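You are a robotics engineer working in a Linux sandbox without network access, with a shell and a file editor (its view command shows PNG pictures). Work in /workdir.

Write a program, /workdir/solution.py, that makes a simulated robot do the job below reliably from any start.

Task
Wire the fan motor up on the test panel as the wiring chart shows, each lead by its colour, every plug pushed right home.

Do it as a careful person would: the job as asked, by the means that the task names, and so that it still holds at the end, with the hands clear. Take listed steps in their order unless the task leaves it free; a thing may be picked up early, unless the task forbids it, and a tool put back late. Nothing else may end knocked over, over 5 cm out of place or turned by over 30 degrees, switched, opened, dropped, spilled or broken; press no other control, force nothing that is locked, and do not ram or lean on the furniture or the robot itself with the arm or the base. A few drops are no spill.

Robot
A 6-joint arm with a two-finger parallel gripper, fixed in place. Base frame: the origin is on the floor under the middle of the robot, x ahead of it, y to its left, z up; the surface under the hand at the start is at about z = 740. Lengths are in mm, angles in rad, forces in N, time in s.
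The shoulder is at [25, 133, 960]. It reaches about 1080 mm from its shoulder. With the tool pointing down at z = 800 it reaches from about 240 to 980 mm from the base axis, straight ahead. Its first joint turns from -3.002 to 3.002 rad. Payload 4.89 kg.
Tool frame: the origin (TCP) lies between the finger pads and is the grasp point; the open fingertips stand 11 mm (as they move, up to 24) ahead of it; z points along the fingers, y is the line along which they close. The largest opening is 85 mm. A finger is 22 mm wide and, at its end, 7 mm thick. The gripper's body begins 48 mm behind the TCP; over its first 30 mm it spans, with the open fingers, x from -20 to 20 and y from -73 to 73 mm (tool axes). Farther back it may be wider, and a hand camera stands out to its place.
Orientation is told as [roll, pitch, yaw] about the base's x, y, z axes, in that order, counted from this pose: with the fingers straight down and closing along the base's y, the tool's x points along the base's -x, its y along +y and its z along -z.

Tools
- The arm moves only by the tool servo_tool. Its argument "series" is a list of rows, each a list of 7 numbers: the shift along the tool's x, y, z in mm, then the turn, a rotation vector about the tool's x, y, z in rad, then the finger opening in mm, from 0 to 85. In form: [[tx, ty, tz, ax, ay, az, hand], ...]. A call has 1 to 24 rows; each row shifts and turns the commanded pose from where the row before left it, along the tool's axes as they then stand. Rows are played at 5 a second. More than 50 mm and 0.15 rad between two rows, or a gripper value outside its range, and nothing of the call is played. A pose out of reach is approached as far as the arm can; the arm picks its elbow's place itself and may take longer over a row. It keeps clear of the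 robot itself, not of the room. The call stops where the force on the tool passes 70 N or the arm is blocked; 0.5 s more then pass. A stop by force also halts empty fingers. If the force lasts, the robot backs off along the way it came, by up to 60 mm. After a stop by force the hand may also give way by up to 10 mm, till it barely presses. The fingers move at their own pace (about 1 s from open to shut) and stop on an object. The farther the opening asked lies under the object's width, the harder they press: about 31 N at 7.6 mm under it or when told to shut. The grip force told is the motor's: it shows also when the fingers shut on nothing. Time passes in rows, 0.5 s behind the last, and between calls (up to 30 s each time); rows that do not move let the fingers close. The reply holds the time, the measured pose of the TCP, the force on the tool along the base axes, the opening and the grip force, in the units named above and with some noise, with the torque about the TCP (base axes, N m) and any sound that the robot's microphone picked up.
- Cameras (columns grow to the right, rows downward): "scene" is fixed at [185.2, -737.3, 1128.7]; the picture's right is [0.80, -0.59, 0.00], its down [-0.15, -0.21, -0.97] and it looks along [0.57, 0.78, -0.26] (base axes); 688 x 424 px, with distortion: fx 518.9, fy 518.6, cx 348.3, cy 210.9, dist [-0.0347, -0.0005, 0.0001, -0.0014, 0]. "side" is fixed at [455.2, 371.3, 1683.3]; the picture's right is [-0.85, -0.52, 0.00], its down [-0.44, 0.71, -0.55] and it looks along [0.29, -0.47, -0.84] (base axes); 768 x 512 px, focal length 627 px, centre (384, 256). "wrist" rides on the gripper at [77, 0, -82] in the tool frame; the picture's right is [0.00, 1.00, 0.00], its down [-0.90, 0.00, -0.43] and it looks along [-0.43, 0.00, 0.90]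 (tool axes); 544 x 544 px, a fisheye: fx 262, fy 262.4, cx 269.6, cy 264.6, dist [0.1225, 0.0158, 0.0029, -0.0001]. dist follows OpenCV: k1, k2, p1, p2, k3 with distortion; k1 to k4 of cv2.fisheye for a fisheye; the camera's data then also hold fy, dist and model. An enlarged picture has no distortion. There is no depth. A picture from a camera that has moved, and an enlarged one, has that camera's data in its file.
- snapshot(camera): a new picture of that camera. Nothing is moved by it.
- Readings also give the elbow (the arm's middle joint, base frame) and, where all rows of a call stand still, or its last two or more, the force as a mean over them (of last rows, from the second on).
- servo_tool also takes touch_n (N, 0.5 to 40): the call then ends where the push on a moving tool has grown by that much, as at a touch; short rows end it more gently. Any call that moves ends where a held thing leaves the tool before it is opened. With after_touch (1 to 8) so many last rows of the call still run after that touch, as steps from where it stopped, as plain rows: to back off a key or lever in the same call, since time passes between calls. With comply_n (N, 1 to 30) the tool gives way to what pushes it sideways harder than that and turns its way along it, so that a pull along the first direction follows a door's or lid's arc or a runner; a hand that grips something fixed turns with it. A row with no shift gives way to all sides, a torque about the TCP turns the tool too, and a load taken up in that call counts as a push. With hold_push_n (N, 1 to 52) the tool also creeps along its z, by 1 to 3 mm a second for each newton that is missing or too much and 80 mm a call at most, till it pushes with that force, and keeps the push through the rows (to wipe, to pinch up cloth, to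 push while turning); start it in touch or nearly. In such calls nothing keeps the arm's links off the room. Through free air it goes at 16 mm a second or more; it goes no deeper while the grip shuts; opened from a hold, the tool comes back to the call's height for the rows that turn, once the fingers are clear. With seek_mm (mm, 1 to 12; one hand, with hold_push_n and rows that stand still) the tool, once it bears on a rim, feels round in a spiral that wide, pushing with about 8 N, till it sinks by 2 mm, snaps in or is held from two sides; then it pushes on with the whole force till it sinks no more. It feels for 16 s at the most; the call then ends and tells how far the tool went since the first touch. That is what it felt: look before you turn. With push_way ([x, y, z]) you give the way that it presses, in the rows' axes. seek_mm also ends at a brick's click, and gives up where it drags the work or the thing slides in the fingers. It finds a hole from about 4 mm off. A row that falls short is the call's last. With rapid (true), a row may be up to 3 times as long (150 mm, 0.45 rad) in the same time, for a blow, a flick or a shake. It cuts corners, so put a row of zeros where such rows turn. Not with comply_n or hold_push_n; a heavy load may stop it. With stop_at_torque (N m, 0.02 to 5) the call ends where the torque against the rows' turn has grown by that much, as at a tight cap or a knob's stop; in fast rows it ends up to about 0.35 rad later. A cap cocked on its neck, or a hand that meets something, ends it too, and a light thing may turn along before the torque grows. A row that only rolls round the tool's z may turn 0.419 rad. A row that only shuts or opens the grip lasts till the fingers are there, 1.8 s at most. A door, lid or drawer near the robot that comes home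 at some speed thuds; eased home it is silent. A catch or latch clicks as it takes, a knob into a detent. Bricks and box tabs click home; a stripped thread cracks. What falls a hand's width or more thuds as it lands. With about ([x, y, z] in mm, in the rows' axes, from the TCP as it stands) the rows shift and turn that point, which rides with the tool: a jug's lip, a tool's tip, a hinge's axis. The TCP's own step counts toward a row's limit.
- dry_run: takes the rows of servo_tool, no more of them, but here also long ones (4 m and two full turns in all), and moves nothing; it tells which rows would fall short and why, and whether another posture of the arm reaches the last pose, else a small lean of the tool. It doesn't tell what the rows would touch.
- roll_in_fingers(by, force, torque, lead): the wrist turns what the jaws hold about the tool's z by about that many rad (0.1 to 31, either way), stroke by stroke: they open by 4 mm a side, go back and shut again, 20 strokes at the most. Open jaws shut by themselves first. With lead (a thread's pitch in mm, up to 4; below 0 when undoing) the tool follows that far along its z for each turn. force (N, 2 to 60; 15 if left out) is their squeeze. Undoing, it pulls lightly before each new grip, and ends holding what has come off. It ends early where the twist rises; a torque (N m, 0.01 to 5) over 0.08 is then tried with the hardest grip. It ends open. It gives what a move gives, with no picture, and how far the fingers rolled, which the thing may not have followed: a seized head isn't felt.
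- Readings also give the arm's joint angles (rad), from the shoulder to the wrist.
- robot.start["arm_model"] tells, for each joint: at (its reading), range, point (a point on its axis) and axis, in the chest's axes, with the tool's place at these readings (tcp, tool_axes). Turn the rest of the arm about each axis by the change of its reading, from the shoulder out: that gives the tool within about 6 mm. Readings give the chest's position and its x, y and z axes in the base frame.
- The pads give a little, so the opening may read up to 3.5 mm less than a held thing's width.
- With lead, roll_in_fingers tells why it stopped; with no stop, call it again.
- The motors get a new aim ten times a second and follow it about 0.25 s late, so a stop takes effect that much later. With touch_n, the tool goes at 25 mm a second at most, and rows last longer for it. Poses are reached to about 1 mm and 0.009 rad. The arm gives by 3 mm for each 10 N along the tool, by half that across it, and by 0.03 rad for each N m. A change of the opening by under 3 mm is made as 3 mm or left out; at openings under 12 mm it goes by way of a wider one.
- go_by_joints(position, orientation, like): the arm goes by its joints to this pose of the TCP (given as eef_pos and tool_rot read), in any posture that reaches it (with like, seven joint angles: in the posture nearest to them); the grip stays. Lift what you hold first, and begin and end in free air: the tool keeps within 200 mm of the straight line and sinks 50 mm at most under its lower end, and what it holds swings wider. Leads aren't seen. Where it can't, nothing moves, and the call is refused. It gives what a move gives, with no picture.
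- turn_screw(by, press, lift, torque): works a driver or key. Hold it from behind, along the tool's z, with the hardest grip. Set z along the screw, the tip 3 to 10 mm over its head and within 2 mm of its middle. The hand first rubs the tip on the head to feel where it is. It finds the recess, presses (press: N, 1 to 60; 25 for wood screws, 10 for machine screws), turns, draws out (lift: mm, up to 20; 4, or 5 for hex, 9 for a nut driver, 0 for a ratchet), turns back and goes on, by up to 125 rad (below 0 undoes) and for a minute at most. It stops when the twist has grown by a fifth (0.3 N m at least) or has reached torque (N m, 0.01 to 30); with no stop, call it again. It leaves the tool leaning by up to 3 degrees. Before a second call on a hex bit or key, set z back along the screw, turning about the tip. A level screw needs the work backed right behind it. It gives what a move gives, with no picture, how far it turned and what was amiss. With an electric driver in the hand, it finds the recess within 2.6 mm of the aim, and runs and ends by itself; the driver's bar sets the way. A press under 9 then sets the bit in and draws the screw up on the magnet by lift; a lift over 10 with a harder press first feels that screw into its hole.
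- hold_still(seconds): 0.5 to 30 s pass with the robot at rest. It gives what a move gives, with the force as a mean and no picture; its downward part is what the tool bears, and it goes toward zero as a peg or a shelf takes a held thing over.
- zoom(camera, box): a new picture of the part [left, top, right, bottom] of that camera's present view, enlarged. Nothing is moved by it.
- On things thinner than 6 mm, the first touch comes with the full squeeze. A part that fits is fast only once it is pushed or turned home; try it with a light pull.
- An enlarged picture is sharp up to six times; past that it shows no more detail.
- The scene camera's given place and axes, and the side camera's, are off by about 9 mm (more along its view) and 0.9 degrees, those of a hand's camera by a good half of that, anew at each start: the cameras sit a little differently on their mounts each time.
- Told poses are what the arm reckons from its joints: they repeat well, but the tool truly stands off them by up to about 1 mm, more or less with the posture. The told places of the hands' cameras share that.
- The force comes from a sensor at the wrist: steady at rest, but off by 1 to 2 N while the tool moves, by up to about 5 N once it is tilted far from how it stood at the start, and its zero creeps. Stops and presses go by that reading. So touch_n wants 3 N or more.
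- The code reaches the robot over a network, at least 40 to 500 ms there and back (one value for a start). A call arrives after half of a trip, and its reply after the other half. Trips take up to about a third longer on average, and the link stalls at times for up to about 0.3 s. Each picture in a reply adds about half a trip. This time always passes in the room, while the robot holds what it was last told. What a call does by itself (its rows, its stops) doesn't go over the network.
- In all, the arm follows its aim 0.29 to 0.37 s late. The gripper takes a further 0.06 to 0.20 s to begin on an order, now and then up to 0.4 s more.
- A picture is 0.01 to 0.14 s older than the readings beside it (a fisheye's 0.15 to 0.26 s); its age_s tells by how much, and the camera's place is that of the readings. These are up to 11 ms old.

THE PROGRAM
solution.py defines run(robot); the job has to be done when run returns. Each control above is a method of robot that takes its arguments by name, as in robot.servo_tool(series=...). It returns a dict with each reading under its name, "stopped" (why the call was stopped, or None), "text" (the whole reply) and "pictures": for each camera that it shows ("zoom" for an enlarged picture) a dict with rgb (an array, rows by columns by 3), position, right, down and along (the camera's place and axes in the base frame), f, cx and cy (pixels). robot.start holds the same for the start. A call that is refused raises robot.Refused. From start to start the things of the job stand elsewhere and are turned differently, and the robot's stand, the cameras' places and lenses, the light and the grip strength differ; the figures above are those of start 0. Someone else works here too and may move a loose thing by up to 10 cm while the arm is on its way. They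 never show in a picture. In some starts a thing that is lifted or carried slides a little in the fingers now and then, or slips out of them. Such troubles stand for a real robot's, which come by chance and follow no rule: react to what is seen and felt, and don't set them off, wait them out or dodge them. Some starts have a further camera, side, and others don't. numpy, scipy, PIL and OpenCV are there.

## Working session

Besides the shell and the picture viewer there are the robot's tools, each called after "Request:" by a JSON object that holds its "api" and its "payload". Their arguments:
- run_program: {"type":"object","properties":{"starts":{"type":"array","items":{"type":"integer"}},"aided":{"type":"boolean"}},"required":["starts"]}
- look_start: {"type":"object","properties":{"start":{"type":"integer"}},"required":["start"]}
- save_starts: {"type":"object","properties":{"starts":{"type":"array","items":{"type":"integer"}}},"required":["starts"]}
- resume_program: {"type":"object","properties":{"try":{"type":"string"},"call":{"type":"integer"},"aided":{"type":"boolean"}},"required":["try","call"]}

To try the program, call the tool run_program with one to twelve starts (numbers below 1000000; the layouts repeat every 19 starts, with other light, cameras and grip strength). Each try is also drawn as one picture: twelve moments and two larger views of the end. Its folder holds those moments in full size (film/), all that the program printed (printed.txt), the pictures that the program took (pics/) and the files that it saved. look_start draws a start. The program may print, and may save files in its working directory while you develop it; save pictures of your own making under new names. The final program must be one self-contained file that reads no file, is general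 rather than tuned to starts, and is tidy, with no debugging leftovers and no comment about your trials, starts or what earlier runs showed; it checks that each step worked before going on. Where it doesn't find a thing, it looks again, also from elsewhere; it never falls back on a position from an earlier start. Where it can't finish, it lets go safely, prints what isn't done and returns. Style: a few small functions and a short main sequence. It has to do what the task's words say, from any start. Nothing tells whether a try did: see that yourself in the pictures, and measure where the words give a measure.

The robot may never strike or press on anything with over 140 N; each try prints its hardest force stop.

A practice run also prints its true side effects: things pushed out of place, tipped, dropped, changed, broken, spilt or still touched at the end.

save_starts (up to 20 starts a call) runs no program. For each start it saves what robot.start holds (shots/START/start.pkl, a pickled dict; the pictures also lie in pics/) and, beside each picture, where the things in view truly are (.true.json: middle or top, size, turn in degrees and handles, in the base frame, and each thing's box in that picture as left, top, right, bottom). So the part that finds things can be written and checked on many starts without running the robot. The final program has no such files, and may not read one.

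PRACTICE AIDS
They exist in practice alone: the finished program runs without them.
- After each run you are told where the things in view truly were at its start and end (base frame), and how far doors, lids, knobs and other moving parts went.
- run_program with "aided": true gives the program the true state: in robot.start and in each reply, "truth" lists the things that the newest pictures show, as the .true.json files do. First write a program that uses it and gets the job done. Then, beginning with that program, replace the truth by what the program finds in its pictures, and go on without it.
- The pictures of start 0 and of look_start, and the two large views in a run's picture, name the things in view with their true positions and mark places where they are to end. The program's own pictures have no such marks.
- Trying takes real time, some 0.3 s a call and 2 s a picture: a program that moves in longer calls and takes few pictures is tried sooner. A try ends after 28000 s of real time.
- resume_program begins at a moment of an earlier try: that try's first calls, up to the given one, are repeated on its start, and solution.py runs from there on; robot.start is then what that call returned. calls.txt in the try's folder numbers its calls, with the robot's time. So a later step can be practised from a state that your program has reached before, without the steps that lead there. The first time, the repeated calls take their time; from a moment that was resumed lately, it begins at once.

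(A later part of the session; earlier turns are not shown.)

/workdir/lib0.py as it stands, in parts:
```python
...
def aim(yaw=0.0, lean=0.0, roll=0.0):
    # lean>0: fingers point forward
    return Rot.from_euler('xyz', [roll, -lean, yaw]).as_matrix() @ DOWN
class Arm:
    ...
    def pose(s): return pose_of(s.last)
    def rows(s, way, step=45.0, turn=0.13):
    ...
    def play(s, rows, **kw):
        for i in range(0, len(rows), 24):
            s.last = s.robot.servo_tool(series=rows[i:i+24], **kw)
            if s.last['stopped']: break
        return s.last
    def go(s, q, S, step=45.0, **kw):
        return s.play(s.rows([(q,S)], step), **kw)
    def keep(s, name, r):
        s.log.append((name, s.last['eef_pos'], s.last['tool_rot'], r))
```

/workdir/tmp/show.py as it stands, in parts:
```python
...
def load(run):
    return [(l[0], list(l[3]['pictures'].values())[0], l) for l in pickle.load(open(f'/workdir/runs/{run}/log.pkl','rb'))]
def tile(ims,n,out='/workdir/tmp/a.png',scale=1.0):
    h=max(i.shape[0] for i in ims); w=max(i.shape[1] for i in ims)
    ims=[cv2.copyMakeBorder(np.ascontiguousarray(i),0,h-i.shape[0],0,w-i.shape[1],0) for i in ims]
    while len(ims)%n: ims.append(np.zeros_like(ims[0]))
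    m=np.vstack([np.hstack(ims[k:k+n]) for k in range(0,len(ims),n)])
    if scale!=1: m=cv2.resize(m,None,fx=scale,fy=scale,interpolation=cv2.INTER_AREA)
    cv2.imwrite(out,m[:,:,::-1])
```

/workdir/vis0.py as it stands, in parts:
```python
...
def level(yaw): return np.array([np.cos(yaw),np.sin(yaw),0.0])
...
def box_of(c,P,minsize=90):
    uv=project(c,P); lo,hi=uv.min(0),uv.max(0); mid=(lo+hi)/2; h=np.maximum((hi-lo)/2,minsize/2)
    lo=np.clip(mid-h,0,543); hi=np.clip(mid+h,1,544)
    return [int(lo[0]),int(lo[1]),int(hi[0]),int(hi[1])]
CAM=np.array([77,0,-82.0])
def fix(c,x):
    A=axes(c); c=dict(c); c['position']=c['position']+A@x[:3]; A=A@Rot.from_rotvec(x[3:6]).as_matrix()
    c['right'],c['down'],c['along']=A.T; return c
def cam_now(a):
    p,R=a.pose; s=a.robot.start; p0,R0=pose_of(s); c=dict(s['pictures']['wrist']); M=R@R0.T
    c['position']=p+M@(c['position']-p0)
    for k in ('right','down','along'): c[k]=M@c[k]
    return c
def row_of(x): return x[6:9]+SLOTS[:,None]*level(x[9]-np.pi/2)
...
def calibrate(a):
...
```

```bash
cd /workdir; cat lib0.py cam.py vis0.py > solution.py; cat >> solution.py <<'E'
WIRES={'red':(0,2),'black':(1,5),'yellow':(3,6),'blue':(4,7)}
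def run(robot):
    out=open('notes.txt','w'); np.set_printoptions(precision=1,suppress=True)
    def say(*s): print(*s,file=out,flush=True)
    def rep(n): r=a.last; say(' ',n,r['t'],r['eef_pos'],r['ft_force'],r['opening'],r['grasp_force'],(r['stopped'] or '')[:50],[l[:70] for l in r['text'].split('\n') if not l.startswith(('t:','eef','tool_rot','ft_','opening','grasp','joint','elbow','chest','stopped','mean'))])
    def still(): a.last=robot.hold_still(seconds=0.5)
    def zoom(n,P,half):
        c=fix(cam_now(a),x)
        pts=np.array(P)+half*np.array([[i,j,k] for i in(-1,1) for j in(-1,1) for k in (-1,1)])*0.7
        r=robot.zoom(camera='wrist',box=box_of(c,pts)); a.keep(n,r); return r
    def plugs(truth,col):
        o=[]; lead=[t for t in truth if t['name']==col+' test lead']
        for t in truth:
            if t['name']==col+' plug':
                P=np.array(t['centre']); d=level(np.radians(t['yaw']+90))
                if lead:
                    e=min([np.array(q) for q in lead[0]['corners']],key=lambda q:abs(np.linalg.norm(q-P)-25)); 
                    if abs(np.linalg.norm(e-P)-25)<4:
                        e=(P-e)/np.linalg.norm(P-e)
                        if e@d<0.97: say('dir',d,e,t); d=e
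                o.append((P,np.arctan2(d[1],d[0]),t))
        return o
    def survey(col):
        found=[]; a.hand=85
        for off in (-70,190,450):
            R=aim(0,0.15); q=S[0]+[-190,-off,0]; q[2]=740+240; a.go(q-R@CAM,R); still()
            r=robot.snapshot(camera='wrist'); a.keep('survey',r)
            for p in plugs(r['truth'],col):
                if all(np.linalg.norm(p[0]-f[0])>8 for f in found) and np.linalg.norm(S-[10,0,0]-p[0],axis=1).min()>8: found.append(p)
        return found
    a = Arm(robot)
    x,n,e=calibrate(a); say(x,n,e); S=row_of(x); pickle.dump(x,open('x.pkl','wb')); n=level(x[9])
    try:
      for col,slots in WIRES.items():
        slots=list(slots)
        for _ in range(4):
            if not slots: break
            F=survey(col); say(col,[(f[0],round(np.degrees(f[1]))) for f in F])
            if not F: break
            if len(F)==2:
                opts=[]
                for i in (0,1):
                    for k in slots:
                        widen=(S[k][1]-F[1-i][0][1])*np.sign(F[i][0][1]-F[1-i][0][1])
                        opts.append((np.linalg.norm(S[k]-F[1-i][0])+5*max(0,70-widen),i,k))
                _,i,k=min(opts)
            else: i,k=0,slots[0]
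            P,yaw,t=F[i]; say('to',k)
            a.hand=40
            R=aim(yaw,0); a.go(P+[0,0,170]-R@CAM,R); still(); r=zoom('top',P,60)
            c=plugs(r['truth'],col)
            if not c: say('gone'); continue
            P,yaw,t=min(c,key=lambda p:np.linalg.norm(p[0]-P)); d=level(yaw); say(' ',t)
            a.hand=22; lean=0.25; R=aim(yaw,lean); G=P-8*d
            a.go(G+[0,0,60]-R@[0,0,20],R); still(); zoom('pre',P,40)
            a.go(G+[0,0,12]-R@[0,0,20],R); rep('above')
            a.go(G+[0,0,0]-R@[0,0,20],R,step=3,touch_n=4); rep('touch')
            a.hand=0; a.play([[0,0,0,0,0,0,0]]); rep('shut'); r=zoom('shut',P,35)
            grip=R.T@(P+26.5*d-a.pose[0]); say('  tip in tool',grip)
            a.go(a.pose[0]+[0,0,65],R)
            R=aim(x[9],lean)
            a.go(S[k]-60*n+[0,0,35]-R@grip,R,step=25); rep('near'); still(); r=zoom('held',a.pose[0]+R@grip-22*n,35)
            c=plugs(r['truth'],col); c=[p for p in c if np.linalg.norm(p[0]-a.pose[0])<45]
            if not c:
                say('lost'); a.hand=30; a.play([[0,0,0,0,0,0,30]]); continue
            say('  ',c[0][2]); g2=R.T@(c[0][0]+26.5*level(c[0][1])-a.pose[0]); say('  tip now',g2)
            if np.linalg.norm(g2-grip)>2: grip=g2
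            a.play(a.rows([(S[k]-20*n-R@grip,R),(S[k]-8*n-R@grip,R)],12)); still(); rep('front'); say('  off',S[k]-8*n-R@grip-a.pose[0])
            a.go(S[k]-6*n-R@grip,R); still(); say('  off',S[k]-6*n-R@grip-a.pose[0]); zoom('front',S[k]-22*n,35)
            step=[*(R.T@n*2),0,0,0,0]
            a.play([step]*7,touch_n=7); rep('enter'); depth=(a.pose[0]+R@grip-S[k])@n; say('  depth',depth)
            if depth<3:
                a.play([[0,0,0,0,0,0,0]]*4,hold_push_n=12,seek_mm=4,push_way=[float(v) for v in R.T@n]); rep('seek'); say(a.last['text'][-300:])
            a.play([step]*8,touch_n=22); rep('home'); say('  depth',(a.pose[0]+R@grip-S[k])@n)
            a.hand=26; a.play([[0,0,0,0,0,0,26]])
            a.go(a.pose[0]+[-15,0,70],R); still(); r=zoom('done',S[k]-20*n,35); 
            c=plugs(r['truth'],col); c=[p for p in c if np.linalg.norm(p[0]-S[k]+10*n)<3]; say('  seated',[p[0]-S[k] for p in c])
            if c: slots.remove(k)
      survey('red')
    finally:
      pickle.dump(a.log, open('log.pkl','wb'))
E
```

```text
(no output)
```

Request:
{"api": "run_program", "payload": {"starts": [0,5,11,16], "aided": true}}

```text
start 0: the program ran to its end; ended at 567 s after 420 calls; force stops 0; side effects: none; picture: runs/006_start0/film.png
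truly, at the start (base frame, mm): red test lead middle [645.0, -66.0, 744.0]; red plug middle [757.0, -4.0, 747.0], turned -91.0 degrees; red plug middle [757.0, -132.0, 747.0], turned -93.0 degrees; yellow test lead middle [708.0, -357.0, 743.0]; yellow plug middle [792.0, -262.0, 747.0], turned -69.0 degrees; yellow plug middle [834.0, -371.0, 747.0], turned -69.0 degrees; blue test lead middle [682.0, 60.0, 743.0]; blue plug middle [741.0, 171.0, 747.0], turned -57.0 degrees; blue plug middle [807.0, 77.0, 747.0], turned -54.0 degrees; black test lead middle [688.0, -154.0, 744.0]; black plug middle [786.0, -73.0, 747.0], turned -78.0 degrees; black plug middle [810.0, -187.0, 747.0], turned -78.0 degrees
truly, at the end (base frame, mm): red test lead middle [771.0, 41.0, 764.0]; red plug middle [849.0, 26.0, 776.0], turned -90.0 degrees; red plug middle [849.0, 145.0, 776.0], turned -90.0 degrees; yellow test lead middle [762.0, -111.0, 759.0]; yellow plug middle [845.0, -185.0, 776.0], turned -91.0 degrees; yellow plug middle [849.0, -20.0, 776.0], turned -90.0 degrees; blue test lead middle [769.0, -103.0, 774.0]; blue plug middle [843.0, -230.0, 776.0], turned -92.0 degrees; blue plug middle [849.0, -66.0, 776.0], turned -90.0 degrees; black test lead middle [742.0, -75.0, 752.0]; black plug middle [841.0, -72.0, 747.0], turned -129.0 degrees; black plug middle [849.0, -139.0, 776.0], turned -90.0 degrees; wing nut middle [770.0, -487.0, 757.0], turned -105.0 degrees; wide washer middle [710.0, -487.0, 757.0], turned -90.0 degrees; brass bush middle [835.0, -487.0, 757.0], turned -90.0 degrees; hanger bolt middle [900.0, -487.0, 769.0], turned -90.0 degrees

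start 5: the program ran to its end; ended at 584 s after 408 calls; force stops 1, the hardest at 76 N; side effects: none; picture: runs/006_start5/film.png
truly, at the start (base frame, mm): red test lead middle [606.0, 203.0, 744.0]; red plug middle [735.0, 247.0, 747.0], turned -91.0 degrees; red plug middle [702.0, 142.0, 747.0], turned -90.0 degrees; yellow test lead middle [571.0, -101.0, 743.0]; yellow plug middle [694.0, -72.0, 747.0], turned -104.0 degrees; yellow plug middle [666.0, -185.0, 747.0], turned -104.0 degrees; blue test lead middle [738.0, 517.0, 743.0]; blue plug middle [864.0, 531.0, 747.0], turned -111.0 degrees; blue plug middle [822.0, 423.0, 747.0], turned -111.0 degrees; black test lead middle [627.0, 182.0, 743.0]; black plug middle [755.0, 195.0, 747.0], turned -111.0 degrees; black plug middle [704.0, 81.0, 747.0], turned -113.0 degrees
truly, at the end (base frame, mm): red test lead middle [706.0, 234.0, 751.0]; red plug middle [794.0, 295.0, 776.0], turned -90.0 degrees; red plug middle [791.0, 177.0, 775.0], turned -92.0 degrees; yellow test lead middle [708.0, 34.0, 761.0]; yellow plug middle [795.0, -35.0, 776.0], turned -91.0 degrees; yellow plug middle [794.0, 130.0, 775.0], turned -89.0 degrees; blue test lead middle [680.0, 181.0, 753.0]; blue plug middle [755.0, 327.0, 747.0], turned -39.0 degrees; blue plug middle [789.0, 78.0, 751.0], turned -108.0 degrees; black test lead middle [674.0, 77.0, 750.0]; black plug middle [758.0, 191.0, 747.0], turned -63.0 degrees; black plug middle [799.0, 11.0, 776.0], turned -90.0 degrees; wing nut middle [720.0, -337.0, 757.0], turned -105.0 degrees; wide washer middle [660.0, -337.0, 757.0], turned -90.0 degrees; brass bush middle [785.0, -337.0, 757.0], turned -90.0 degrees; hanger bolt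 middle [850.0, -337.0, 769.0], turned -90.0 degrees

start 11: the program ran to its end; ended at 467 s after 395 calls; force stops 0; side effects: none; picture: runs/006_start11/film.png
truly, at the start (base frame, mm): red test lead middle [547.0, 65.0, 744.0]; red plug middle [628.0, 164.0, 747.0], turned -69.0 degrees; red plug middle [671.0, 56.0, 747.0], turned -65.0 degrees; yellow test lead middle [577.0, -304.0, 743.0]; yellow plug middle [684.0, -237.0, 747.0], turned -85.0 degrees; yellow plug middle [693.0, -352.0, 747.0], turned -85.0 degrees; blue test lead middle [573.0, 174.0, 745.0]; blue plug middle [668.0, 275.0, 747.0], turned -68.0 degrees; blue plug middle [685.0, 161.0, 747.0], turned -61.0 degrees; black test lead middle [583.0, 57.0, 745.0]; black plug middle [701.0, 104.0, 747.0], turned -94.0 degrees; black plug middle [688.0, -9.0, 747.0], turned -95.0 degrees; wide washer middle [610.0, -437.0, 757.0], turned -90.0 degrees; wing nut middle [670.0, -437.0, 757.0], turned -105.0 degrees
truly, at the end (base frame, mm): red test lead middle [681.0, 72.0, 769.0]; red plug middle [743.0, 194.0, 776.0], turned -87.0 degrees; red plug middle [749.0, 76.0, 776.0], turned -90.0 degrees; yellow test lead middle [663.0, -61.0, 762.0]; yellow plug middle [749.0, -135.0, 776.0], turned -90.0 degrees; yellow plug middle [749.0, 30.0, 776.0], turned -90.0 degrees; blue test lead middle [683.0, -40.0, 771.0]; blue plug middle [749.0, -181.0, 776.0], turned -91.0 degrees; blue plug middle [749.0, -16.0, 776.0], turned -91.0 degrees; black test lead middle [662.0, 13.0, 760.0]; black plug middle [749.0, 145.0, 776.0], turned -89.0 degrees; black plug middle [749.0, -89.0, 776.0], turned -90.0 degrees; wing nut middle [670.0, -437.0, 757.0], turned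 -105.0 degrees; wide washer middle [610.0, -437.0, 757.0], turned -90.0 degrees; brass bush middle [735.0, -437.0, 757.0], turned -90.0 degrees; hanger bolt middle [800.0, -437.0, 769.0], turned -90.0 degrees

start 16: the program ran to its end; ended at 376 s after 330 calls; force stops 1, the hardest at 86 N; side effects: none; picture: runs/006_start16/film.png
truly, at the start (base frame, mm): red test lead middle [558.0, 82.0, 745.0]; red plug middle [682.0, 97.0, 747.0], turned -108.0 degrees; red plug middle [644.0, -11.0, 747.0], turned -110.0 degrees; yellow test lead middle [585.0, -282.0, 743.0]; yellow plug middle [704.0, -241.0, 747.0], turned -98.0 degrees; yellow plug middle [687.0, -356.0, 747.0], turned -98.0 degrees; blue test lead middle [565.0, 203.0, 745.0]; blue plug middle [636.0, 309.0, 747.0], turned -63.0 degrees; blue plug middle [689.0, 207.0, 747.0], turned -61.0 degrees; black test lead middle [580.0, 17.0, 743.0]; black plug middle [702.0, 52.0, 747.0], turned -101.0 degrees; black plug middle [679.0, -62.0, 747.0], turned -101.0 degrees
truly, at the end (base frame, mm): red test lead middle [672.0, 25.0, 770.0]; red plug middle [744.0, 144.0, 776.0], turned -88.0 degrees; red plug middle [743.0, 25.0, 775.0], turned -88.0 degrees; yellow test lead middle [658.0, -108.0, 763.0]; yellow plug middle [745.0, -185.0, 776.0], turned -91.0 degrees; yellow plug middle [749.0, -20.0, 776.0], turned -90.0 degrees; blue test lead middle [673.0, -98.0, 775.0]; blue plug middle [748.0, -231.0, 776.0], turned -91.0 degrees; blue plug middle [748.0, -66.0, 776.0], turned -90.0 degrees; black test lead middle [650.0, -19.0, 757.0]; black plug middle [749.0, 95.0, 776.0], turned -90.0 degrees; black plug middle [745.0, -139.0, 776.0], turned -90.0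 degrees; wing nut middle [670.0, -487.0, 757.0], turned -105.0 degrees; wide washer middle [610.0, -487.0, 757.0], turned -90.0 degrees; brass bush middle [735.0, -487.0, 757.0], turned -90.0 degrees; hanger bolt middle [800.0, -487.0, 769.0], turned -90.0 degrees
```

```bash
cd /workdir; cut -c1-200 runs/006_start0/notes.txt | head -48; for s in 0 5 11 16; do echo == $s; grep -E "^(red|black|yellow|blue|to|lost|gone)|seated|seek" runs/006_start$s/notes.txt | sed 's/array//g' | cut -c1-140 | tr '\n' ' '; done
```

```text
[  0.5   2.4  -9.4  -0.   -0.   -0.  859.2 145.1 776.9  -0. ] 51 0.15098033481837947
red [(array([757.,  -4., 747.]), -1), (array([ 757., -132.,  747.]), -3)]
to 2
  {'name': 'red plug', 'centre': [757.0, -4.0, 747.0], 'size': [14.0, 13.0, 53.0], 'yaw': -91.0, 'tilt': 88, 'foot_top_z': [740.0, 754.0]}
  above 48.9 [743.8, -3.9, 778.2] [-0.2, -0.8, -0.4] 21.4 0.1  []
  touch 50.5 [744.5, -4.2, 766.3] [0.2, -0.6, -0.6] 21.4 0.1  []
  shut 52.0 [744.5, -4.0, 766.4] [0.1, -0.5, -0.5] 14.0 31.1  []
  tip in tool [-33.    0.2  28.4]
  near 54.8 [760.1, 26.2, 831.0] [0.0, -0.5, -1.1] 14.0 30.5  []
   {'name': 'red plug', 'centre': [773.0, 26.0, 812.0], 'size': [14.0, 13.0, 53.0], 'yaw': -90.0, 'tilt': 89, 'foot_top_z': [804.0, 819.0]}
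  tip now [-33.3  -0.2  28.2]
  front 59.6 [812.3, 26.0, 796.2] [-0.3, -0.9, -0.9] 14.0 31.0  []
  off [-0.2 -0.1  0.1]
  off [ 0.5 -0.2  0.1]
  enter 64.3 [826.0, 26.1, 795.7] [-5.6, -0.1, -0.4] 14.0 30.9  []
  depth 5.885713179350895
  home 66.9 [837.4, 26.0, 796.1] [-18.6, 0.1, 1.0] 14.0 31.2  ['heard: snap']
  depth 17.28576489395062
  seated [array([-9.1, -0.1, -0.9])]
red [(array([761., -98., 747.]), 9)]
to 0
  {'name': 'red plug', 'centre': [761.0, -98.0, 747.0], 'size': [14.0, 13.0, 53.0], 'yaw': -81.0, 'tilt': 90, 'foot_top_z': [740.0, 753.0]}
  above 90.9 [748.3, -100.1, 777.8] [0.4, -0.3, -0.9] 22.2 0.0  []
  touch 92.5 [748.1, -100.3, 766.5] [0.0, -0.4, -0.8] 22.2 0.0  []
  shut 94.0 [748.0, -100.2, 766.6] [0.1, -0.2, -0.5] 14.0 30.9  []
  tip in tool [-33.6   0.1  28.8]
  near 98.2 [759.6, 144.6, 832.2] [-0.4, -0.7, -1.2] 14.0 31.3  []
   {'name': 'red plug', 'centre': [773.0, 145.0, 812.0], 'size': [14.0, 13.0, 53.0], 'yaw': -90.0, 'tilt': 90, 'foot_top_z': [805.0, 820.0]}
  tip now [-34.    0.3  29.2]
  front 103.1 [811.4, 144.7, 797.0] [-0.3, -0.5, -1.0] 14.0 31.1  []
  off [ 0.1  0.2 -0.5]
  off [-0.5  0.2 -0.2]
  enter 107.8 [825.7, 145.2, 796.0] [-6.4, 0.8, 0.1] 14.0 30.8  []
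  depth 6.208197986500248
  home 110.2 [836.6, 145.5, 795.7] [-21.4, 0.2, 2.2] 14.0 30.8  ['heard: snap']
  depth 17.108036427812337
  seated [array([-9.2, -0.1, -0.9])]
black [(array([811., -62., 747.]), -63), (array([ 786., -162.,  747.]), -46)]
to 5
  {'name': 'black plug', 'centre': [786.0, -162.0, 747.0], 'size': [14.0, 13.0, 53.0], 'yaw': -136.0, 'tilt': 90, 'foot_top_z': [740.0, 753.0]}
  above 133.2 [777.6, -152.2, 778.4] [-0.2, -1.0, 0.0] 21.4 0.1  []
  touch 135.1 [777.0, -152.9, 766.3] [0.0, -1.2, 0.3] 21.4 0.0  []
  shut 136.5 [776.9, -153.0, 766.4] [-0.2, -1.0, 0.5] 14.0 30.9  []
  tip in tool [-33.3   0.3  28.5]
  near 140.2 [759.6, -138.8, 831.7] [0.0, -0.9, -1.1] 14.0 30.7  []
   {'name': 'black plug', 'centre': [772.0, -139.0, 812.0], 'size': [14.0, 13.0, 53.0], 'yaw': -90.0, 'tilt': 90, 'foot_top_z': [805.0, 819.0]}
  tip now [-32.8  -0.4  28.7]
  front 145.1 [811.4, -139.8, 795.5] [0.0, -0.9, -0.8] 14.0 30.7  []
== 0
red [(([757.,  -4., 747.]), -1), (([ 757., -132.,  747.]), -3)] to 2   seated [([-9.1, -0.1, -0.9])] red [(([761., -98., 747.]), 9)] to 0   seated [([-9.2, -0.1, -0.9])] black [(([811., -62., 747.]), -63), (([ 786., -162.,  747.]), -46)] to 5   seated [([-10. ,  -0.1,  -0.9])] black [(([829., -55., 747.]), -61)] to 1 lost black [(([829., -55., 747.]), -61)] to 1 lost black [(([829., -55., 747.]), -61)] to 1 lost yellow [(([ 792., -262.,  747.]), 21), (([ 834., -371.,  747.]), 21)] to 6   seated [] yellow [(([ 833., -372.,  747.]), -15)] to 3   seated [([-10.1,  -0.1,  -0.9])] yellow [] blue [(([741., 171., 747.]), 33), (([807.,  77., 747.]), 36)] to 4   seated [] blue [(([742., 174., 747.]), 40)] to 4   seek 440.7 [837.4, -63.7, 805.9] [-1.4, -0.6, 0.1] 13.3 30.6 stopped in row 4: it sank and bears again, or is h ['the tool went since the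    seated [([-10.1,  -0.1,  -0.9])] blue [(([833., -60., 788.]), -37)] to 7   seek 501.6 [827.5, -230.8, 789.2] [-1.4, -1.6, -1.8] 13.3 31.0 stopped in row 4: it sank and bears again, or is h ['the tool went since th   seated [] blue [(([ 761., -205.,  747.]), -80)] to 7   seek 549.5 [830.9, -230.5, 796.6] [-2.0, -1.4, -1.2] 13.3 30.9 stopped in row 4: it sank and bears again, or is h ['the tool went since th   seated [] == 5
red [(([735., 247., 747.]), -1), (([702., 142., 747.]), 0)] to 2   seated [] red [(([735., 248., 747.]), -12)] to 0   seated [] red [] black [(([755., 195., 747.]), -21), (([704.,  81., 747.]), -23)] to 5   seek 184.0 [781.9, 10.2, 796.9] [-1.7, -0.2, -0.5] 13.5 31.3 stopped in row 4: it sank and bears again, or is h ['the tool went since the    seated [([-10.3,   0.7,   0.8])] black [(([753., 185., 747.]), 18)] to 1 lost black [(([758., 191., 747.]), 27)] to 1 lost black [(([758., 191., 747.]), 27)] to 1 lost yellow [(([694., -72., 747.]), -14), (([ 666., -185.,  747.]), -14)] to 6   seek 331.4 [782.8, -35.5, 795.4] [-0.9, 0.5, -1.0] 14.0 31.8 stopped in row 4: it sank and bears again, or is h ['the tool went since the    seated [] yellow [(([ 668., -188.,  747.]), -36)] to 3   seated [] yellow [] blue [(([864., 531., 747.]), -21), (([822., 423., 747.]), -21)] to 4   seated [] blue [(([758., 339., 747.]), 38), (([791.,  84., 775.]), 0)] to 4 lost blue [(([758., 339., 747.]), 38), (([791.,  85., 775.]), -1)] to 4 lost blue [(([758., 339., 747.]), 39), (([790.,  85., 775.]), -1)] to 4   seated [] == 11
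red [(([628., 164., 747.]), 21), (([671.,  56., 747.]), 25)] to 2   seated [([-11.4,   0.2,   0.2])] red [(([627., 165., 747.]), 17)] to 0   seek 99.9 [731.8, 195.1, 795.6] [-0.8, 0.0, -1.4] 14.0 38.8 stopped in row 4: it sank and bears again, or is h ['the tool went since the f   seated [] red [] black [(([727., 100., 747.]), -52), (([688.,  -9., 747.]), -31)] to 1   seek 164.7 [721.6, 144.3, 794.8] [-7.8, 1.3, -1.0] 14.0 38.9  ['the tool went since the first touch: [0.1, -0.9, 0.3]']   seated [] black [(([733., 135., 747.]), 6), (([693., -12., 747.]), -40)] to 1   seated [([-11.5,   0.2,   0.2])] black [(([695., -13., 747.]), -44)] to 5   seated [([-11.2,   0.2,   0.2])] yellow [(([ 684., -237.,  747.]), 5), (([ 693., -352.,  747.]), 5)] to 6   seated [([-10.2,   0.2,   0.2])] yellow [(([ 691., -353.,  747.]), -34)] to 3   seated [([-11.4,   0.2,   0.2])] blue [(([677., 279., 747.]), 35), (([699., 208., 747.]), 45)] to 4 lost blue [(([676., 279., 747.]), 36), (([701., 212., 747.]), 50)] to 4 lost blue [(([676., 279., 747.]), 36), (([699., 215., 747.]), 52)] to 4   seated [([-11.3,   1.2,   0.2])] blue [(([671., 268., 747.]), 60)] to 7   seated [([-11.1,   0.2,   0.2])] == 16
red [(([682.,  97., 747.]), -18), (([644., -11., 747.]), -20)] to 2   seated [] red [(([684.,  99., 747.]), -31)] to 0   seated [] red [] black [(([702.,  52., 747.]), -11), (([679., -62., 747.]), -11)] to 1   seek 145.7 [731.6, 94.2, 798.8] [-0.2, -0.5, 0.5] 13.5 33.3 stopped in row 4: it sank and bears again, or is h ['the tool went since the f   seated [([-9.8, -0.6,  0.2])] black [(([680., -62., 747.]), -14)] to 5   seated [] black [] yellow [(([ 704., -241.,  747.]), -8), (([ 687., -356.,  747.]), -8)] to 6   seated [] yellow [(([ 687., -356.,  747.]), -18)] to 3   seated [([-9.8, -0.6,  0.2])]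 yellow [] blue [(([636., 309., 747.]), 34), (([696., 210., 747.]), 41)] to 4   seated [([-10.7,  -0.6,   0.2])] blue [(([631., 247., 747.]), 72)] to 7   seated [([-10.6,  -0.6,   0.2])] 
```

```bash
cd /workdir; for s in 0 5 16; do echo == $s; grep -E "^  (enter|home|depth|seek|shut|touch)|lost|^to" runs/006_start$s/notes.txt | sed -E 's/stopped in row ([0-9]+).*(\[.*\])/S\1 \2/; s/(depth -?[0-9]+\.[0-9])[0-9]*/\1/; s/^  (enter|home|seek) [0-9.]+ \[[^]]*\]/\1/; s/^  (touch|shut) [0-9.]+ \[[^,]*, [^,]*, ([^]]*)\]/\1 \2/' | cut -c1-90 | tr '\n' ' ' | sed 's/to /\nto /g' | head -9; done; python3 - <<'E'
from tmp.show import *
ims=[]
for s in (0,5,11,16):
    L=[x[1]['rgb'][:340] for x in load(f'006_start{s}') if x[0]=='survey']
    ims+=[L[7],L[13],L[-2]]
tile(ims,3)
E
```

```text
== 0

to 2 touch 766.3 [0.2, -0.6, -0.6] 21.4 0.1  [] shut 766.4 [0.1, -0.5, -0.5] 14.0 31.1  [] enter [-5.6, -0.1, -0.4] 14.0 30.9  []   depth 5.8 home [-18.6, 0.1, 1.0] 14.0 31.2  ['heard: snap']   depth 17.2 
to 0 touch 766.5 [0.0, -0.4, -0.8] 22.2 0.0  [] shut 766.6 [0.1, -0.2, -0.5] 14.0 30.9  [] enter [-6.4, 0.8, 0.1] 14.0 30.8  []   depth 6.2 home [-21.4, 0.2, 2.2] 14.0 30.8  ['heard: snap']   depth 17.1 
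to 5 touch 766.3 [0.0, -1.2, 0.3] 21.4 0.0  [] shut 766.4 [-0.2, -1.0, 0.5] 14.0 30.9  [] enter [-4.7, 0.4, -0.3] 14.0 30.7  []   depth 6.3 home [-20.7, 0.7, 1.6] 14.0 30.8  ['heard: snap']   depth 18.1 
to 1 touch 784.1 [-3.9, 0.5, 0.7] 21.4 0.1 S3 [] shut 784.3 [-0.4, -0.8, -0.4] 0.0 25.0  [] lost 
to 1 touch 785.6 [-1.7, -0.5, 1.0] 21.4 0.1 S2 [] shut 785.8 [-0.3, -0.7, 0.2] 0.0 24.8  [] lost 
to 1 touch 785.3 [-3.0, -1.4, 2.1] 21.8 0.0 S3 [] shut 785.3 [-0.1, -1.0, -0.2] 0.0 25.0  [] lost 
to 6 touch 766.3 [0.6, -1.0, -0.9] 22.2 0.1  [] shut 766.4 [0.3, -0.6, -0.3] 14.0 30.7  [] enter [-5.4, 0.0, 0.5] 14.0 30.7  []   depth 6.0 home [-22.7, 1.5, 4.5] 14.0 30.8  []   depth 16.4 
to 3 touch 766.0 [0.3, -0.6, -0.1] 22.2 0.0  [] shut 766.2 [0.3, -0.5, 0.4] 14.0 31.1  [] enter [-5.2, -2.1, 0.4] 14.0 30.4  []   depth 6.4 home [-18.2, -2.4, 2.5] 14.0 30.8  ['heard: snap']   depth 17.6 
== 5

to 2 touch 766.6 [0.5, 0.3, 0.4] 21.6 0.1  [] shut 766.5 [0.5, 0.2, 0.4] 14.0 31.9  [] enter [-4.6, 0.5, 0.7] 14.0 31.4  []   depth 6.2 home [-0.3, 0.4, 3.4] 14.0 31.9 S8 []   depth 13.1 
to 0 touch 766.3 [0.5, 0.0, 0.3] 22.4 0.0  [] shut 766.2 [0.4, 0.2, 0.1] 14.0 31.6  [] enter [-5.5, 0.3, 0.6] 14.0 31.8  []   depth 6.3 home [2.8, 0.8, 2.1] 14.0 32.0 S8 []   depth 13.3 
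to 5 touch 766.1 [0.5, 0.0, 0.4] 22.4 0.1  [] shut 766.0 [0.7, 0.0, 0.2] 14.0 31.8  [] enter [-0.6, 0.5, -0.6] 14.0 31.8 S6 []   depth 0.2 seek [-1.7, -0.2, -0.5] 13.5 31.3 S4 [11.6, 0.0, 3.4]'] home [-0.7, -0.2, -0.5] 13.5 32.0 S8 ['heard: snap']   depth 17.8 
to 1 touch 775.7 [0.5, 0.5, -0.4] 21.9 0.0 S4 [] shut 776.8 [1.5, -2.3, 0.5] 2.4 31.9  [] lost 
to 1 touch 791.8 [-4.4, -2.4, 6.3] 22.7 1.2 S3 ['stops so far: 1, the hardest at 76 N'] shut 789.4 [0.5, 0.6, -0.3] 0.0 25.7  ['stops so far: 1, the hardest at 76 N'] lost 
to 1 touch 791.5 [-4.5, -2.8, 6.1] 22.7 0.7 S3 ['stops so far: 1, the hardest at 76 N'] shut 788.9 [-2.0, -1.3, 1.5] 0.0 25.5  ['stops so far: 1, the hardest at 76 N'] lost 
to 6 touch 766.6 [0.5, 0.4, 0.0] 21.9 0.0  ['stops so far: 1, the hardest at 76 N'] shut 766.5 [0.6, 0.5, 0.0] 14.0 31.8  ['stops so far: 1, the hardest at 76 N'] enter [0.0, 0.3, -0.3] 14.0 31.4 S7 ['stops so far: 1, the hardest at 76 N']   depth 0.9 seek [-0.9, 0.5, -1.0] 14.0 31.8 S4 [7.0, 0.0, 0.4]', 'stops so far: 1, the hardest at 76  home [-0.8, 0.7, 0.3] 14.0 32.2 S6 ['stops so far: 1, the hardest at 76 N']   depth 13.8 
to 3 touch 767.0 [0.5, 0.2, 0.7] 22.4 0.1  ['stops so far: 1, the hardest at 76 N'] shut 766.9 [0.4, 0.0, 0.7] 14.0 31.8  ['stops so far: 1, the hardest at 76 N'] enter [-2.5, -0.8, 1.3] 14.0 31.4  ['stops so far: 1, the hardest at 76 N']   depth 7.3 home [-0.8, 0.1, 2.6] 14.0 32.3 S8 ['stops so far: 1, the hardest at 76 N']   depth 13.5 
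== 16

to 2 touch 766.2 [0.7, -0.3, 0.6] 22.4 0.0  [] shut 766.3 [0.7, 0.2, 1.1] 14.0 32.8  [] enter [-0.8, -0.8, 0.7] 14.0 32.8 S7 []   depth 6.9 home [1.4, -0.5, 4.8] 14.0 32.7 S8 []   depth 13.6 
to 0 touch 766.3 [0.5, -0.5, 1.1] 22.4 0.1  [] shut 766.3 [0.7, -0.5, 1.1] 14.0 33.7  [] enter [-3.1, -0.8, 0.4] 14.0 32.7  []   depth 6.4 home [1.9, -1.5, 3.7] 14.0 32.7 S8 []   depth 15.6 
to 1 touch 766.2 [0.8, -0.3, 0.9] 21.9 0.2 S5 [] shut 766.4 [0.8, -0.2, 1.2] 14.0 32.9  [] enter [0.2, -0.8, 0.7] 13.5 32.2 S7 []   depth 2.1 seek [-0.2, -0.5, 0.5] 13.5 33.3 S4 [7.4, -0.6, 0.7]'] home [-1.0, -0.4, -0.9] 13.2 32.2 S8 ['heard: snap']   depth 18.6 
to 5 touch 766.2 [0.6, -0.4, 1.2] 21.6 0.0  [] shut 766.4 [0.6, -0.7, 1.8] 14.0 32.8  [] enter [-3.9, -1.9, 0.9] 14.0 33.4  []   depth 6.3 home [-0.6, -0.9, 3.0] 13.5 32.4 S8 []   depth 16.1 
to 6 touch 766.7 [0.8, -0.3, 1.2] 22.4 0.1  ['stops so far: 1, the hardest at 86 N'] shut 766.7 [1.1, -0.4, 1.2] 14.0 32.5  ['stops so far: 1, the hardest at 86 N'] enter [-3.9, -2.2, 0.4] 14.0 32.6  ['stops so far: 1, the hardest at 86 N']   depth 6.2 home [3.0, -1.9, 2.6] 14.0 32.6 S8 ['stops so far: 1, the hardest at 86 N']   depth 15.3 
to 3 touch 766.7 [1.0, 0.1, 0.3] 21.9 0.1  ['stops so far: 1, the hardest at 86 N'] shut 766.4 [0.7, -0.1, 0.1] 14.0 33.0  ['stops so far: 1, the hardest at 86 N'] enter [-5.2, -1.6, 1.4] 14.0 32.6  ['stops so far: 1, the hardest at 86 N']   depth 6.5 home [-21.0, -2.7, 4.6] 14.0 32.5  ['heard: snap', 'stops so far: 1, the hardest at 86 N']   depth 17.3 
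to 4 touch 766.7 [0.7, -1.0, 0.6] 21.6 0.0  ['stops so far: 1, the hardest at 86 N'] shut 767.0 [0.6, -0.7, 1.2] 14.0 33.0  ['stops so far: 1, the hardest at 86 N'] enter [-5.0, -0.1, 3.2] 14.0 32.5  ['stops so far: 1, the hardest at 86 N']   depth 6.6 home [6.1, 1.0, -0.7] 13.5 32.2 S8 ['stops so far: 1, the hardest at 86 N']   depth 17.1 
to 7 touch 766.4 [0.9, -0.7, 1.2] 21.9 0.1  ['stops so far: 1, the hardest at 86 N'] shut 766.5 [1.1, -0.9, 1.3] 13.2 33.0  ['stops so far: 1, the hardest at 86 N'] enter [-4.3, -2.3, -1.8] 13.2 32.5  ['stops so far: 1, the hardest at 86 N']   depth 6.4 home [7.8, -2.8, -1.4] 13.2 32.8 S8 ['heard: snap', 'stops so far: 1, the hardest at 86 N'   depth 16.3 
```

View /workdir/tmp/a.png

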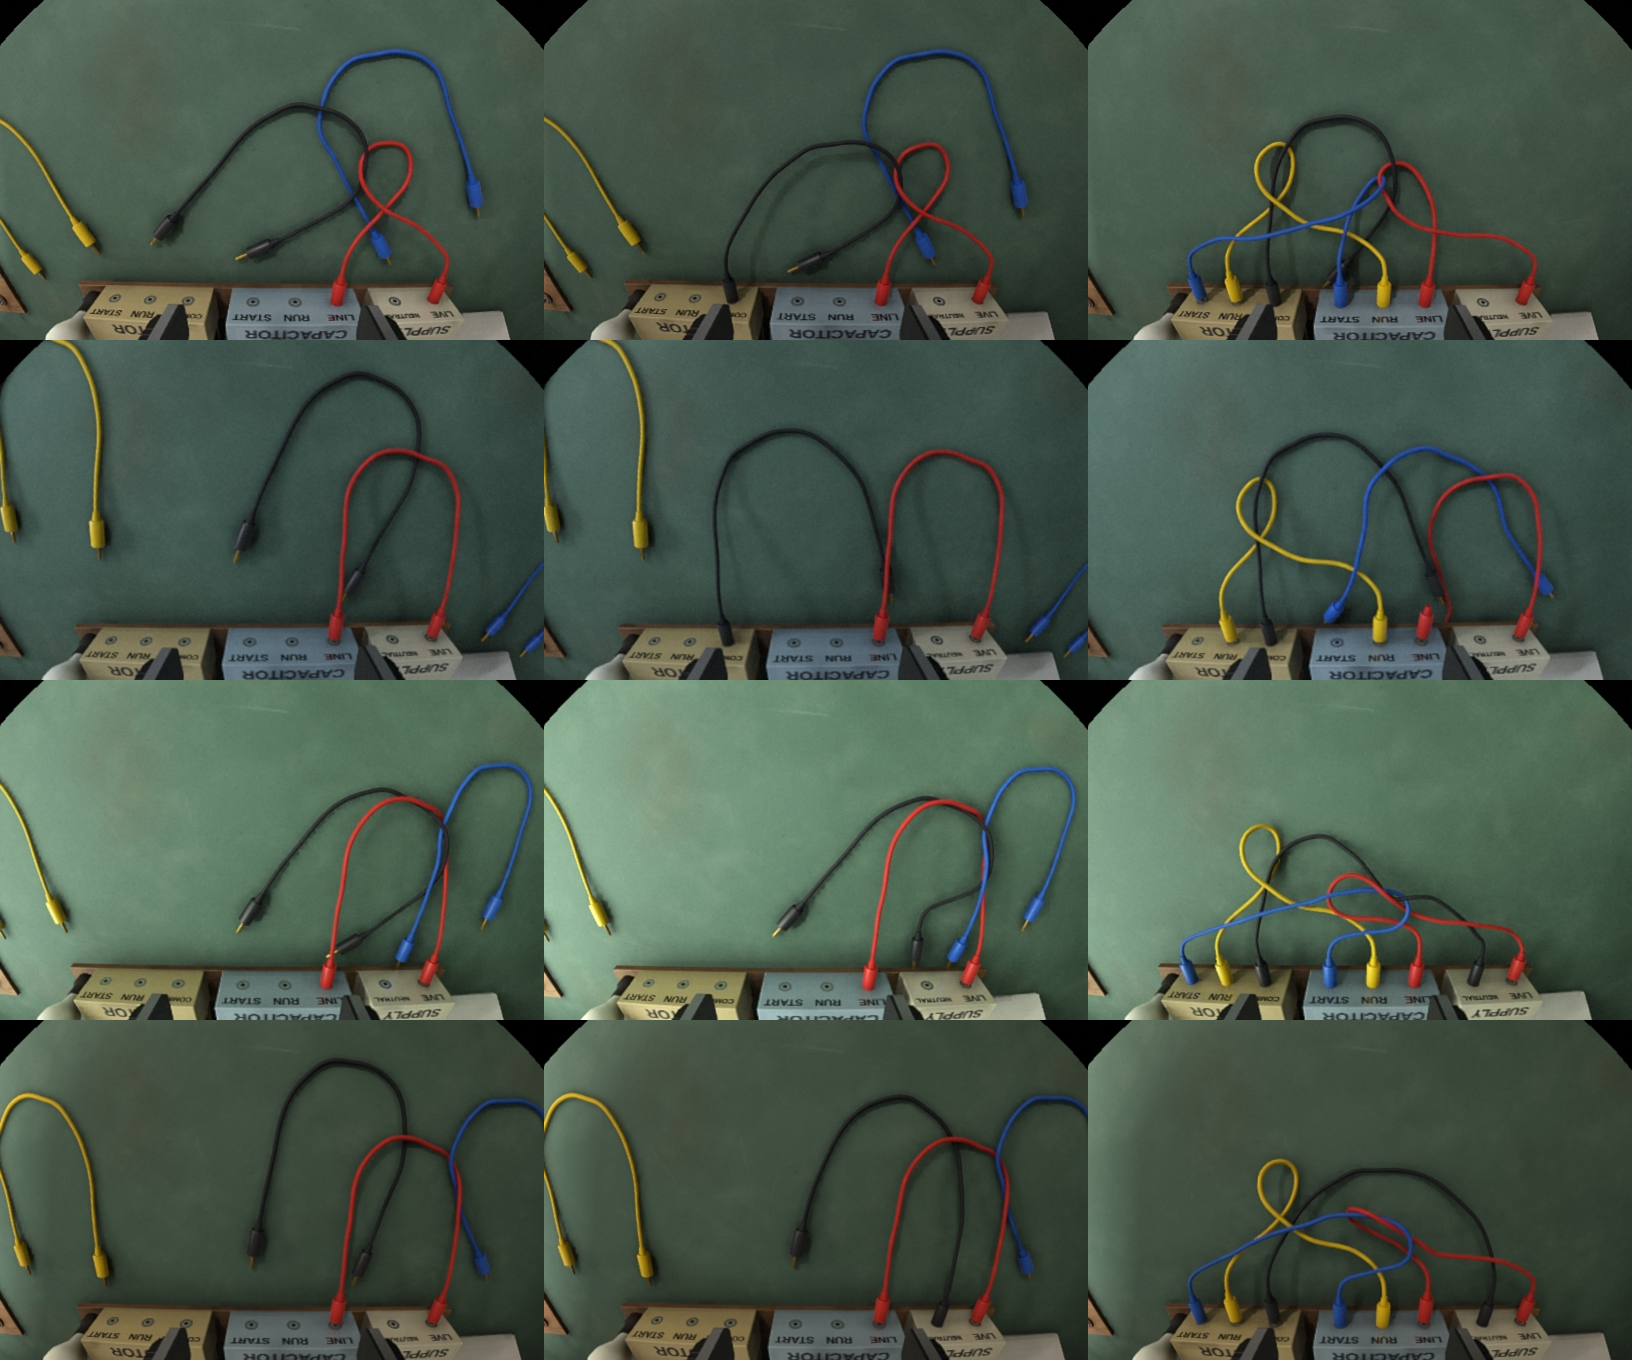

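```bash
cd /workdir; python3 - <<'E'
import re,numpy as np
np.set_printoptions(precision=1,suppress=True)
for s in (0,5,11,16):
    T=open(f'runs/006_start{s}/notes.txt').read().split('\nto ')[1:]
    o=[]
    for t in T:
        a=re.search(r'tip in tool \[(.*?)\]',t); b=re.search(r'tip now \[(.*?)\]',t); tl=re.findall(r"'tilt': (\d+)",t)
        sh=re.search(r'shut [\d.]+ \[.*?, ([\d.]+)\] \[.*?\] ([\d.]+)',t); ne=re.search(r'near [\d.]+ \[.*?\] (\[.*?\]) ([\d.]+)',t)
        f=lambda m:np.array(m.group(1).split(),float)
        o.append(f"{t[0]}: z{sh.group(1)} op{sh.group(2)}/{ne.group(2)} "+(f"{f(b)-f(a)}" if b else 'lost')+f" {'/'.join(tl[:2])}")
    print(s,' | '.join(o))
E
grep -n -B1 -A3 "hardest at 86" runs/006_start16/notes.txt | head -8 | cut -c1-200; python3 - <<'E'
from tmp.show import *
ims=[]
for s,ks in ((5,(2,6)),(16,(2,4)),(11,(2,6)),(0,(2,))):
    L=load(f'006_start{s}')
    for k in ks:
        ims+=[[x[1]['rgb'] for x in L if x[0]==n][k] for n in ('top','shut','held')]
tile(ims[:18],6,scale=0.55)
E
```

```text
0 2: z766.4 op14.0/14.0 [-0.3 -0.4 -0.2] 88/89 | 0: z766.6 op14.0/14.0 [-0.4  0.2  0.4] 90/90 | 5: z766.4 op14.0/14.0 [ 0.5 -0.7  0.2] 90/90 | 1: z784.3 op0.0/0.0 lost 90 | 1: z785.8 op0.0/0.0 lost 90 | 1: z785.3 op0.0/0.0 lost 90 | 6: z766.4 op14.0/14.0 [ 0.1 -0.7  0.3] 90/90 | 3: z766.2 op14.0/14.0 [0.4 1.2 0.3] 90/91 | 4: z766.4 op14.0/14.0 [-0.8  0.5  0.6] 90/90 | 4: z767.1 op14.0/14.0 [-0.6  0.4  0.2] 90/90 | 7: z807.5 op14.0/14.0 [ 0.3 -0.9 -0.5] 97/98 | 7: z766.0 op13.3/13.3 [ 0.7 -2.2  0.5] 90/88
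5 2: z766.5 op14.0/14.0 [ 0.4 -0.2  0.4] 90/90 | 0: z766.2 op14.0/14.0 [-0.4  0.1  0.2] 90/90 | 5: z766.0 op14.0/14.0 [-0.8 -0.9  0.7] 90/91 | 1: z776.8 op2.4/1.9 lost 90 | 1: z789.4 op0.0/0.0 lost 90 | 1: z788.9 op0.0/0.0 lost 90 | 6: z766.5 op14.0/14.0 [-0.3  0.5  0. ] 90/90 | 3: z766.9 op14.0/14.0 [-0.1  1.2  0.1] 90/90 | 4: z766.8 op14.0/14.0 [-0.7 -0.4  1. ] 90/93 | 4: z794.3 op14.0/0.0 lost 93 | 4: z794.8 op13.5/0.0 lost 92 | 4: z793.8 op13.5/13.2 [ 3.2 -0.1  4.2] 92/54
11 2: z766.4 op14.0/14.0 [-0.1 -0.2  0.9] 90/90 | 0: z766.3 op14.0/14.0 [ 0.   1.  -0.2] 90/91 | 1: z766.3 op14.0/14.0 [0.5 0.8 1.3] 90/75 | 1: z766.3 op13.7/13.7 [0.6 0.9 0.2] 90/90 | 5: z766.2 op14.0/14.0 [-0.6  0.4  0. ] 90/90 | 6: z766.4 op14.0/14.0 [ 0.3 -0.4 -0.2] 90/90 | 3: z766.6 op14.0/14.0 [ 0.  -0.7 -0.4] 90/90 | 4: z778.7 op0.0/0.0 lost 88 | 4: z783.8 op0.0/0.0 lost 85 | 4: z766.4 op14.0/14.0 [-0.8 -0.3 -0.4] 86/90 | 7: z766.2 op14.0/14.0 [ 0.1 -0.7  0.3] 90/90
16 2: z766.3 op14.0/14.0 [ 0.3  0.5 -0.1] 90/90 | 0: z766.3 op14.0/14.0 [-0.4 -0.6  0.8] 90/91 | 1: z766.4 op14.0/13.5 [-0.2  0.3  2.1] 90/88 | 5: z766.4 op14.0/14.0 [ 0.5 -0.5  2.2] 90/90 | 6: z766.7 op14.0/14.0 [0.4 0.  0.5] 90/90 | 3: z766.4 op14.0/14.0 [-1.1  0.5  0. ] 90/90 | 4: z767.0 op14.0/14.0 [ 0.2 -0.1  0. ] 90/90 | 7: z766.5 op13.2/13.2 [ 0.2  0.2 -0.6] 90/94
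84-  {'name': 'yellow plug', 'centre': [704.0, -241.0, 747.0], 'size': [14.0, 13.0, 53.0], 'yaw': -98.0, 'tilt': 90, 'foot_top_z': [740.0, 753.0]}
85:  above 217.1 [690.8, -239.3, 777.7] [0.9, -0.7, 0.5] 22.4 0.0  ['stops so far: 1, the hardest at 86 N']
86:  touch 218.5 [690.9, -239.3, 766.7] [0.8, -0.3, 1.2] 22.4 0.1  ['stops so far: 1, the hardest at 86 N']
87:  shut 219.8 [690.9, -239.3, 766.7] [1.1, -0.4, 1.2] 14.0 32.5  ['stops so far: 1, the hardest at 86 N']
88-  tip in tool [-33.6   0.1  28.9]
89:  near 222.4 [659.0, -185.1, 830.4] [1.1, -0.2, -0.6] 14.0 32.9  ['stops so far: 1, the hardest at 86 N']
90-   {'name': 'yellow plug', 'centre': [672.0, -185.0, 810.0], 'size': [14.0, 13.0, 53.0], 'yaw': -90.0, 'tilt': 90, 'foot_top_z': [804.0, 817.0]}
91-  tip now [-33.2   0.1  29.4]
```

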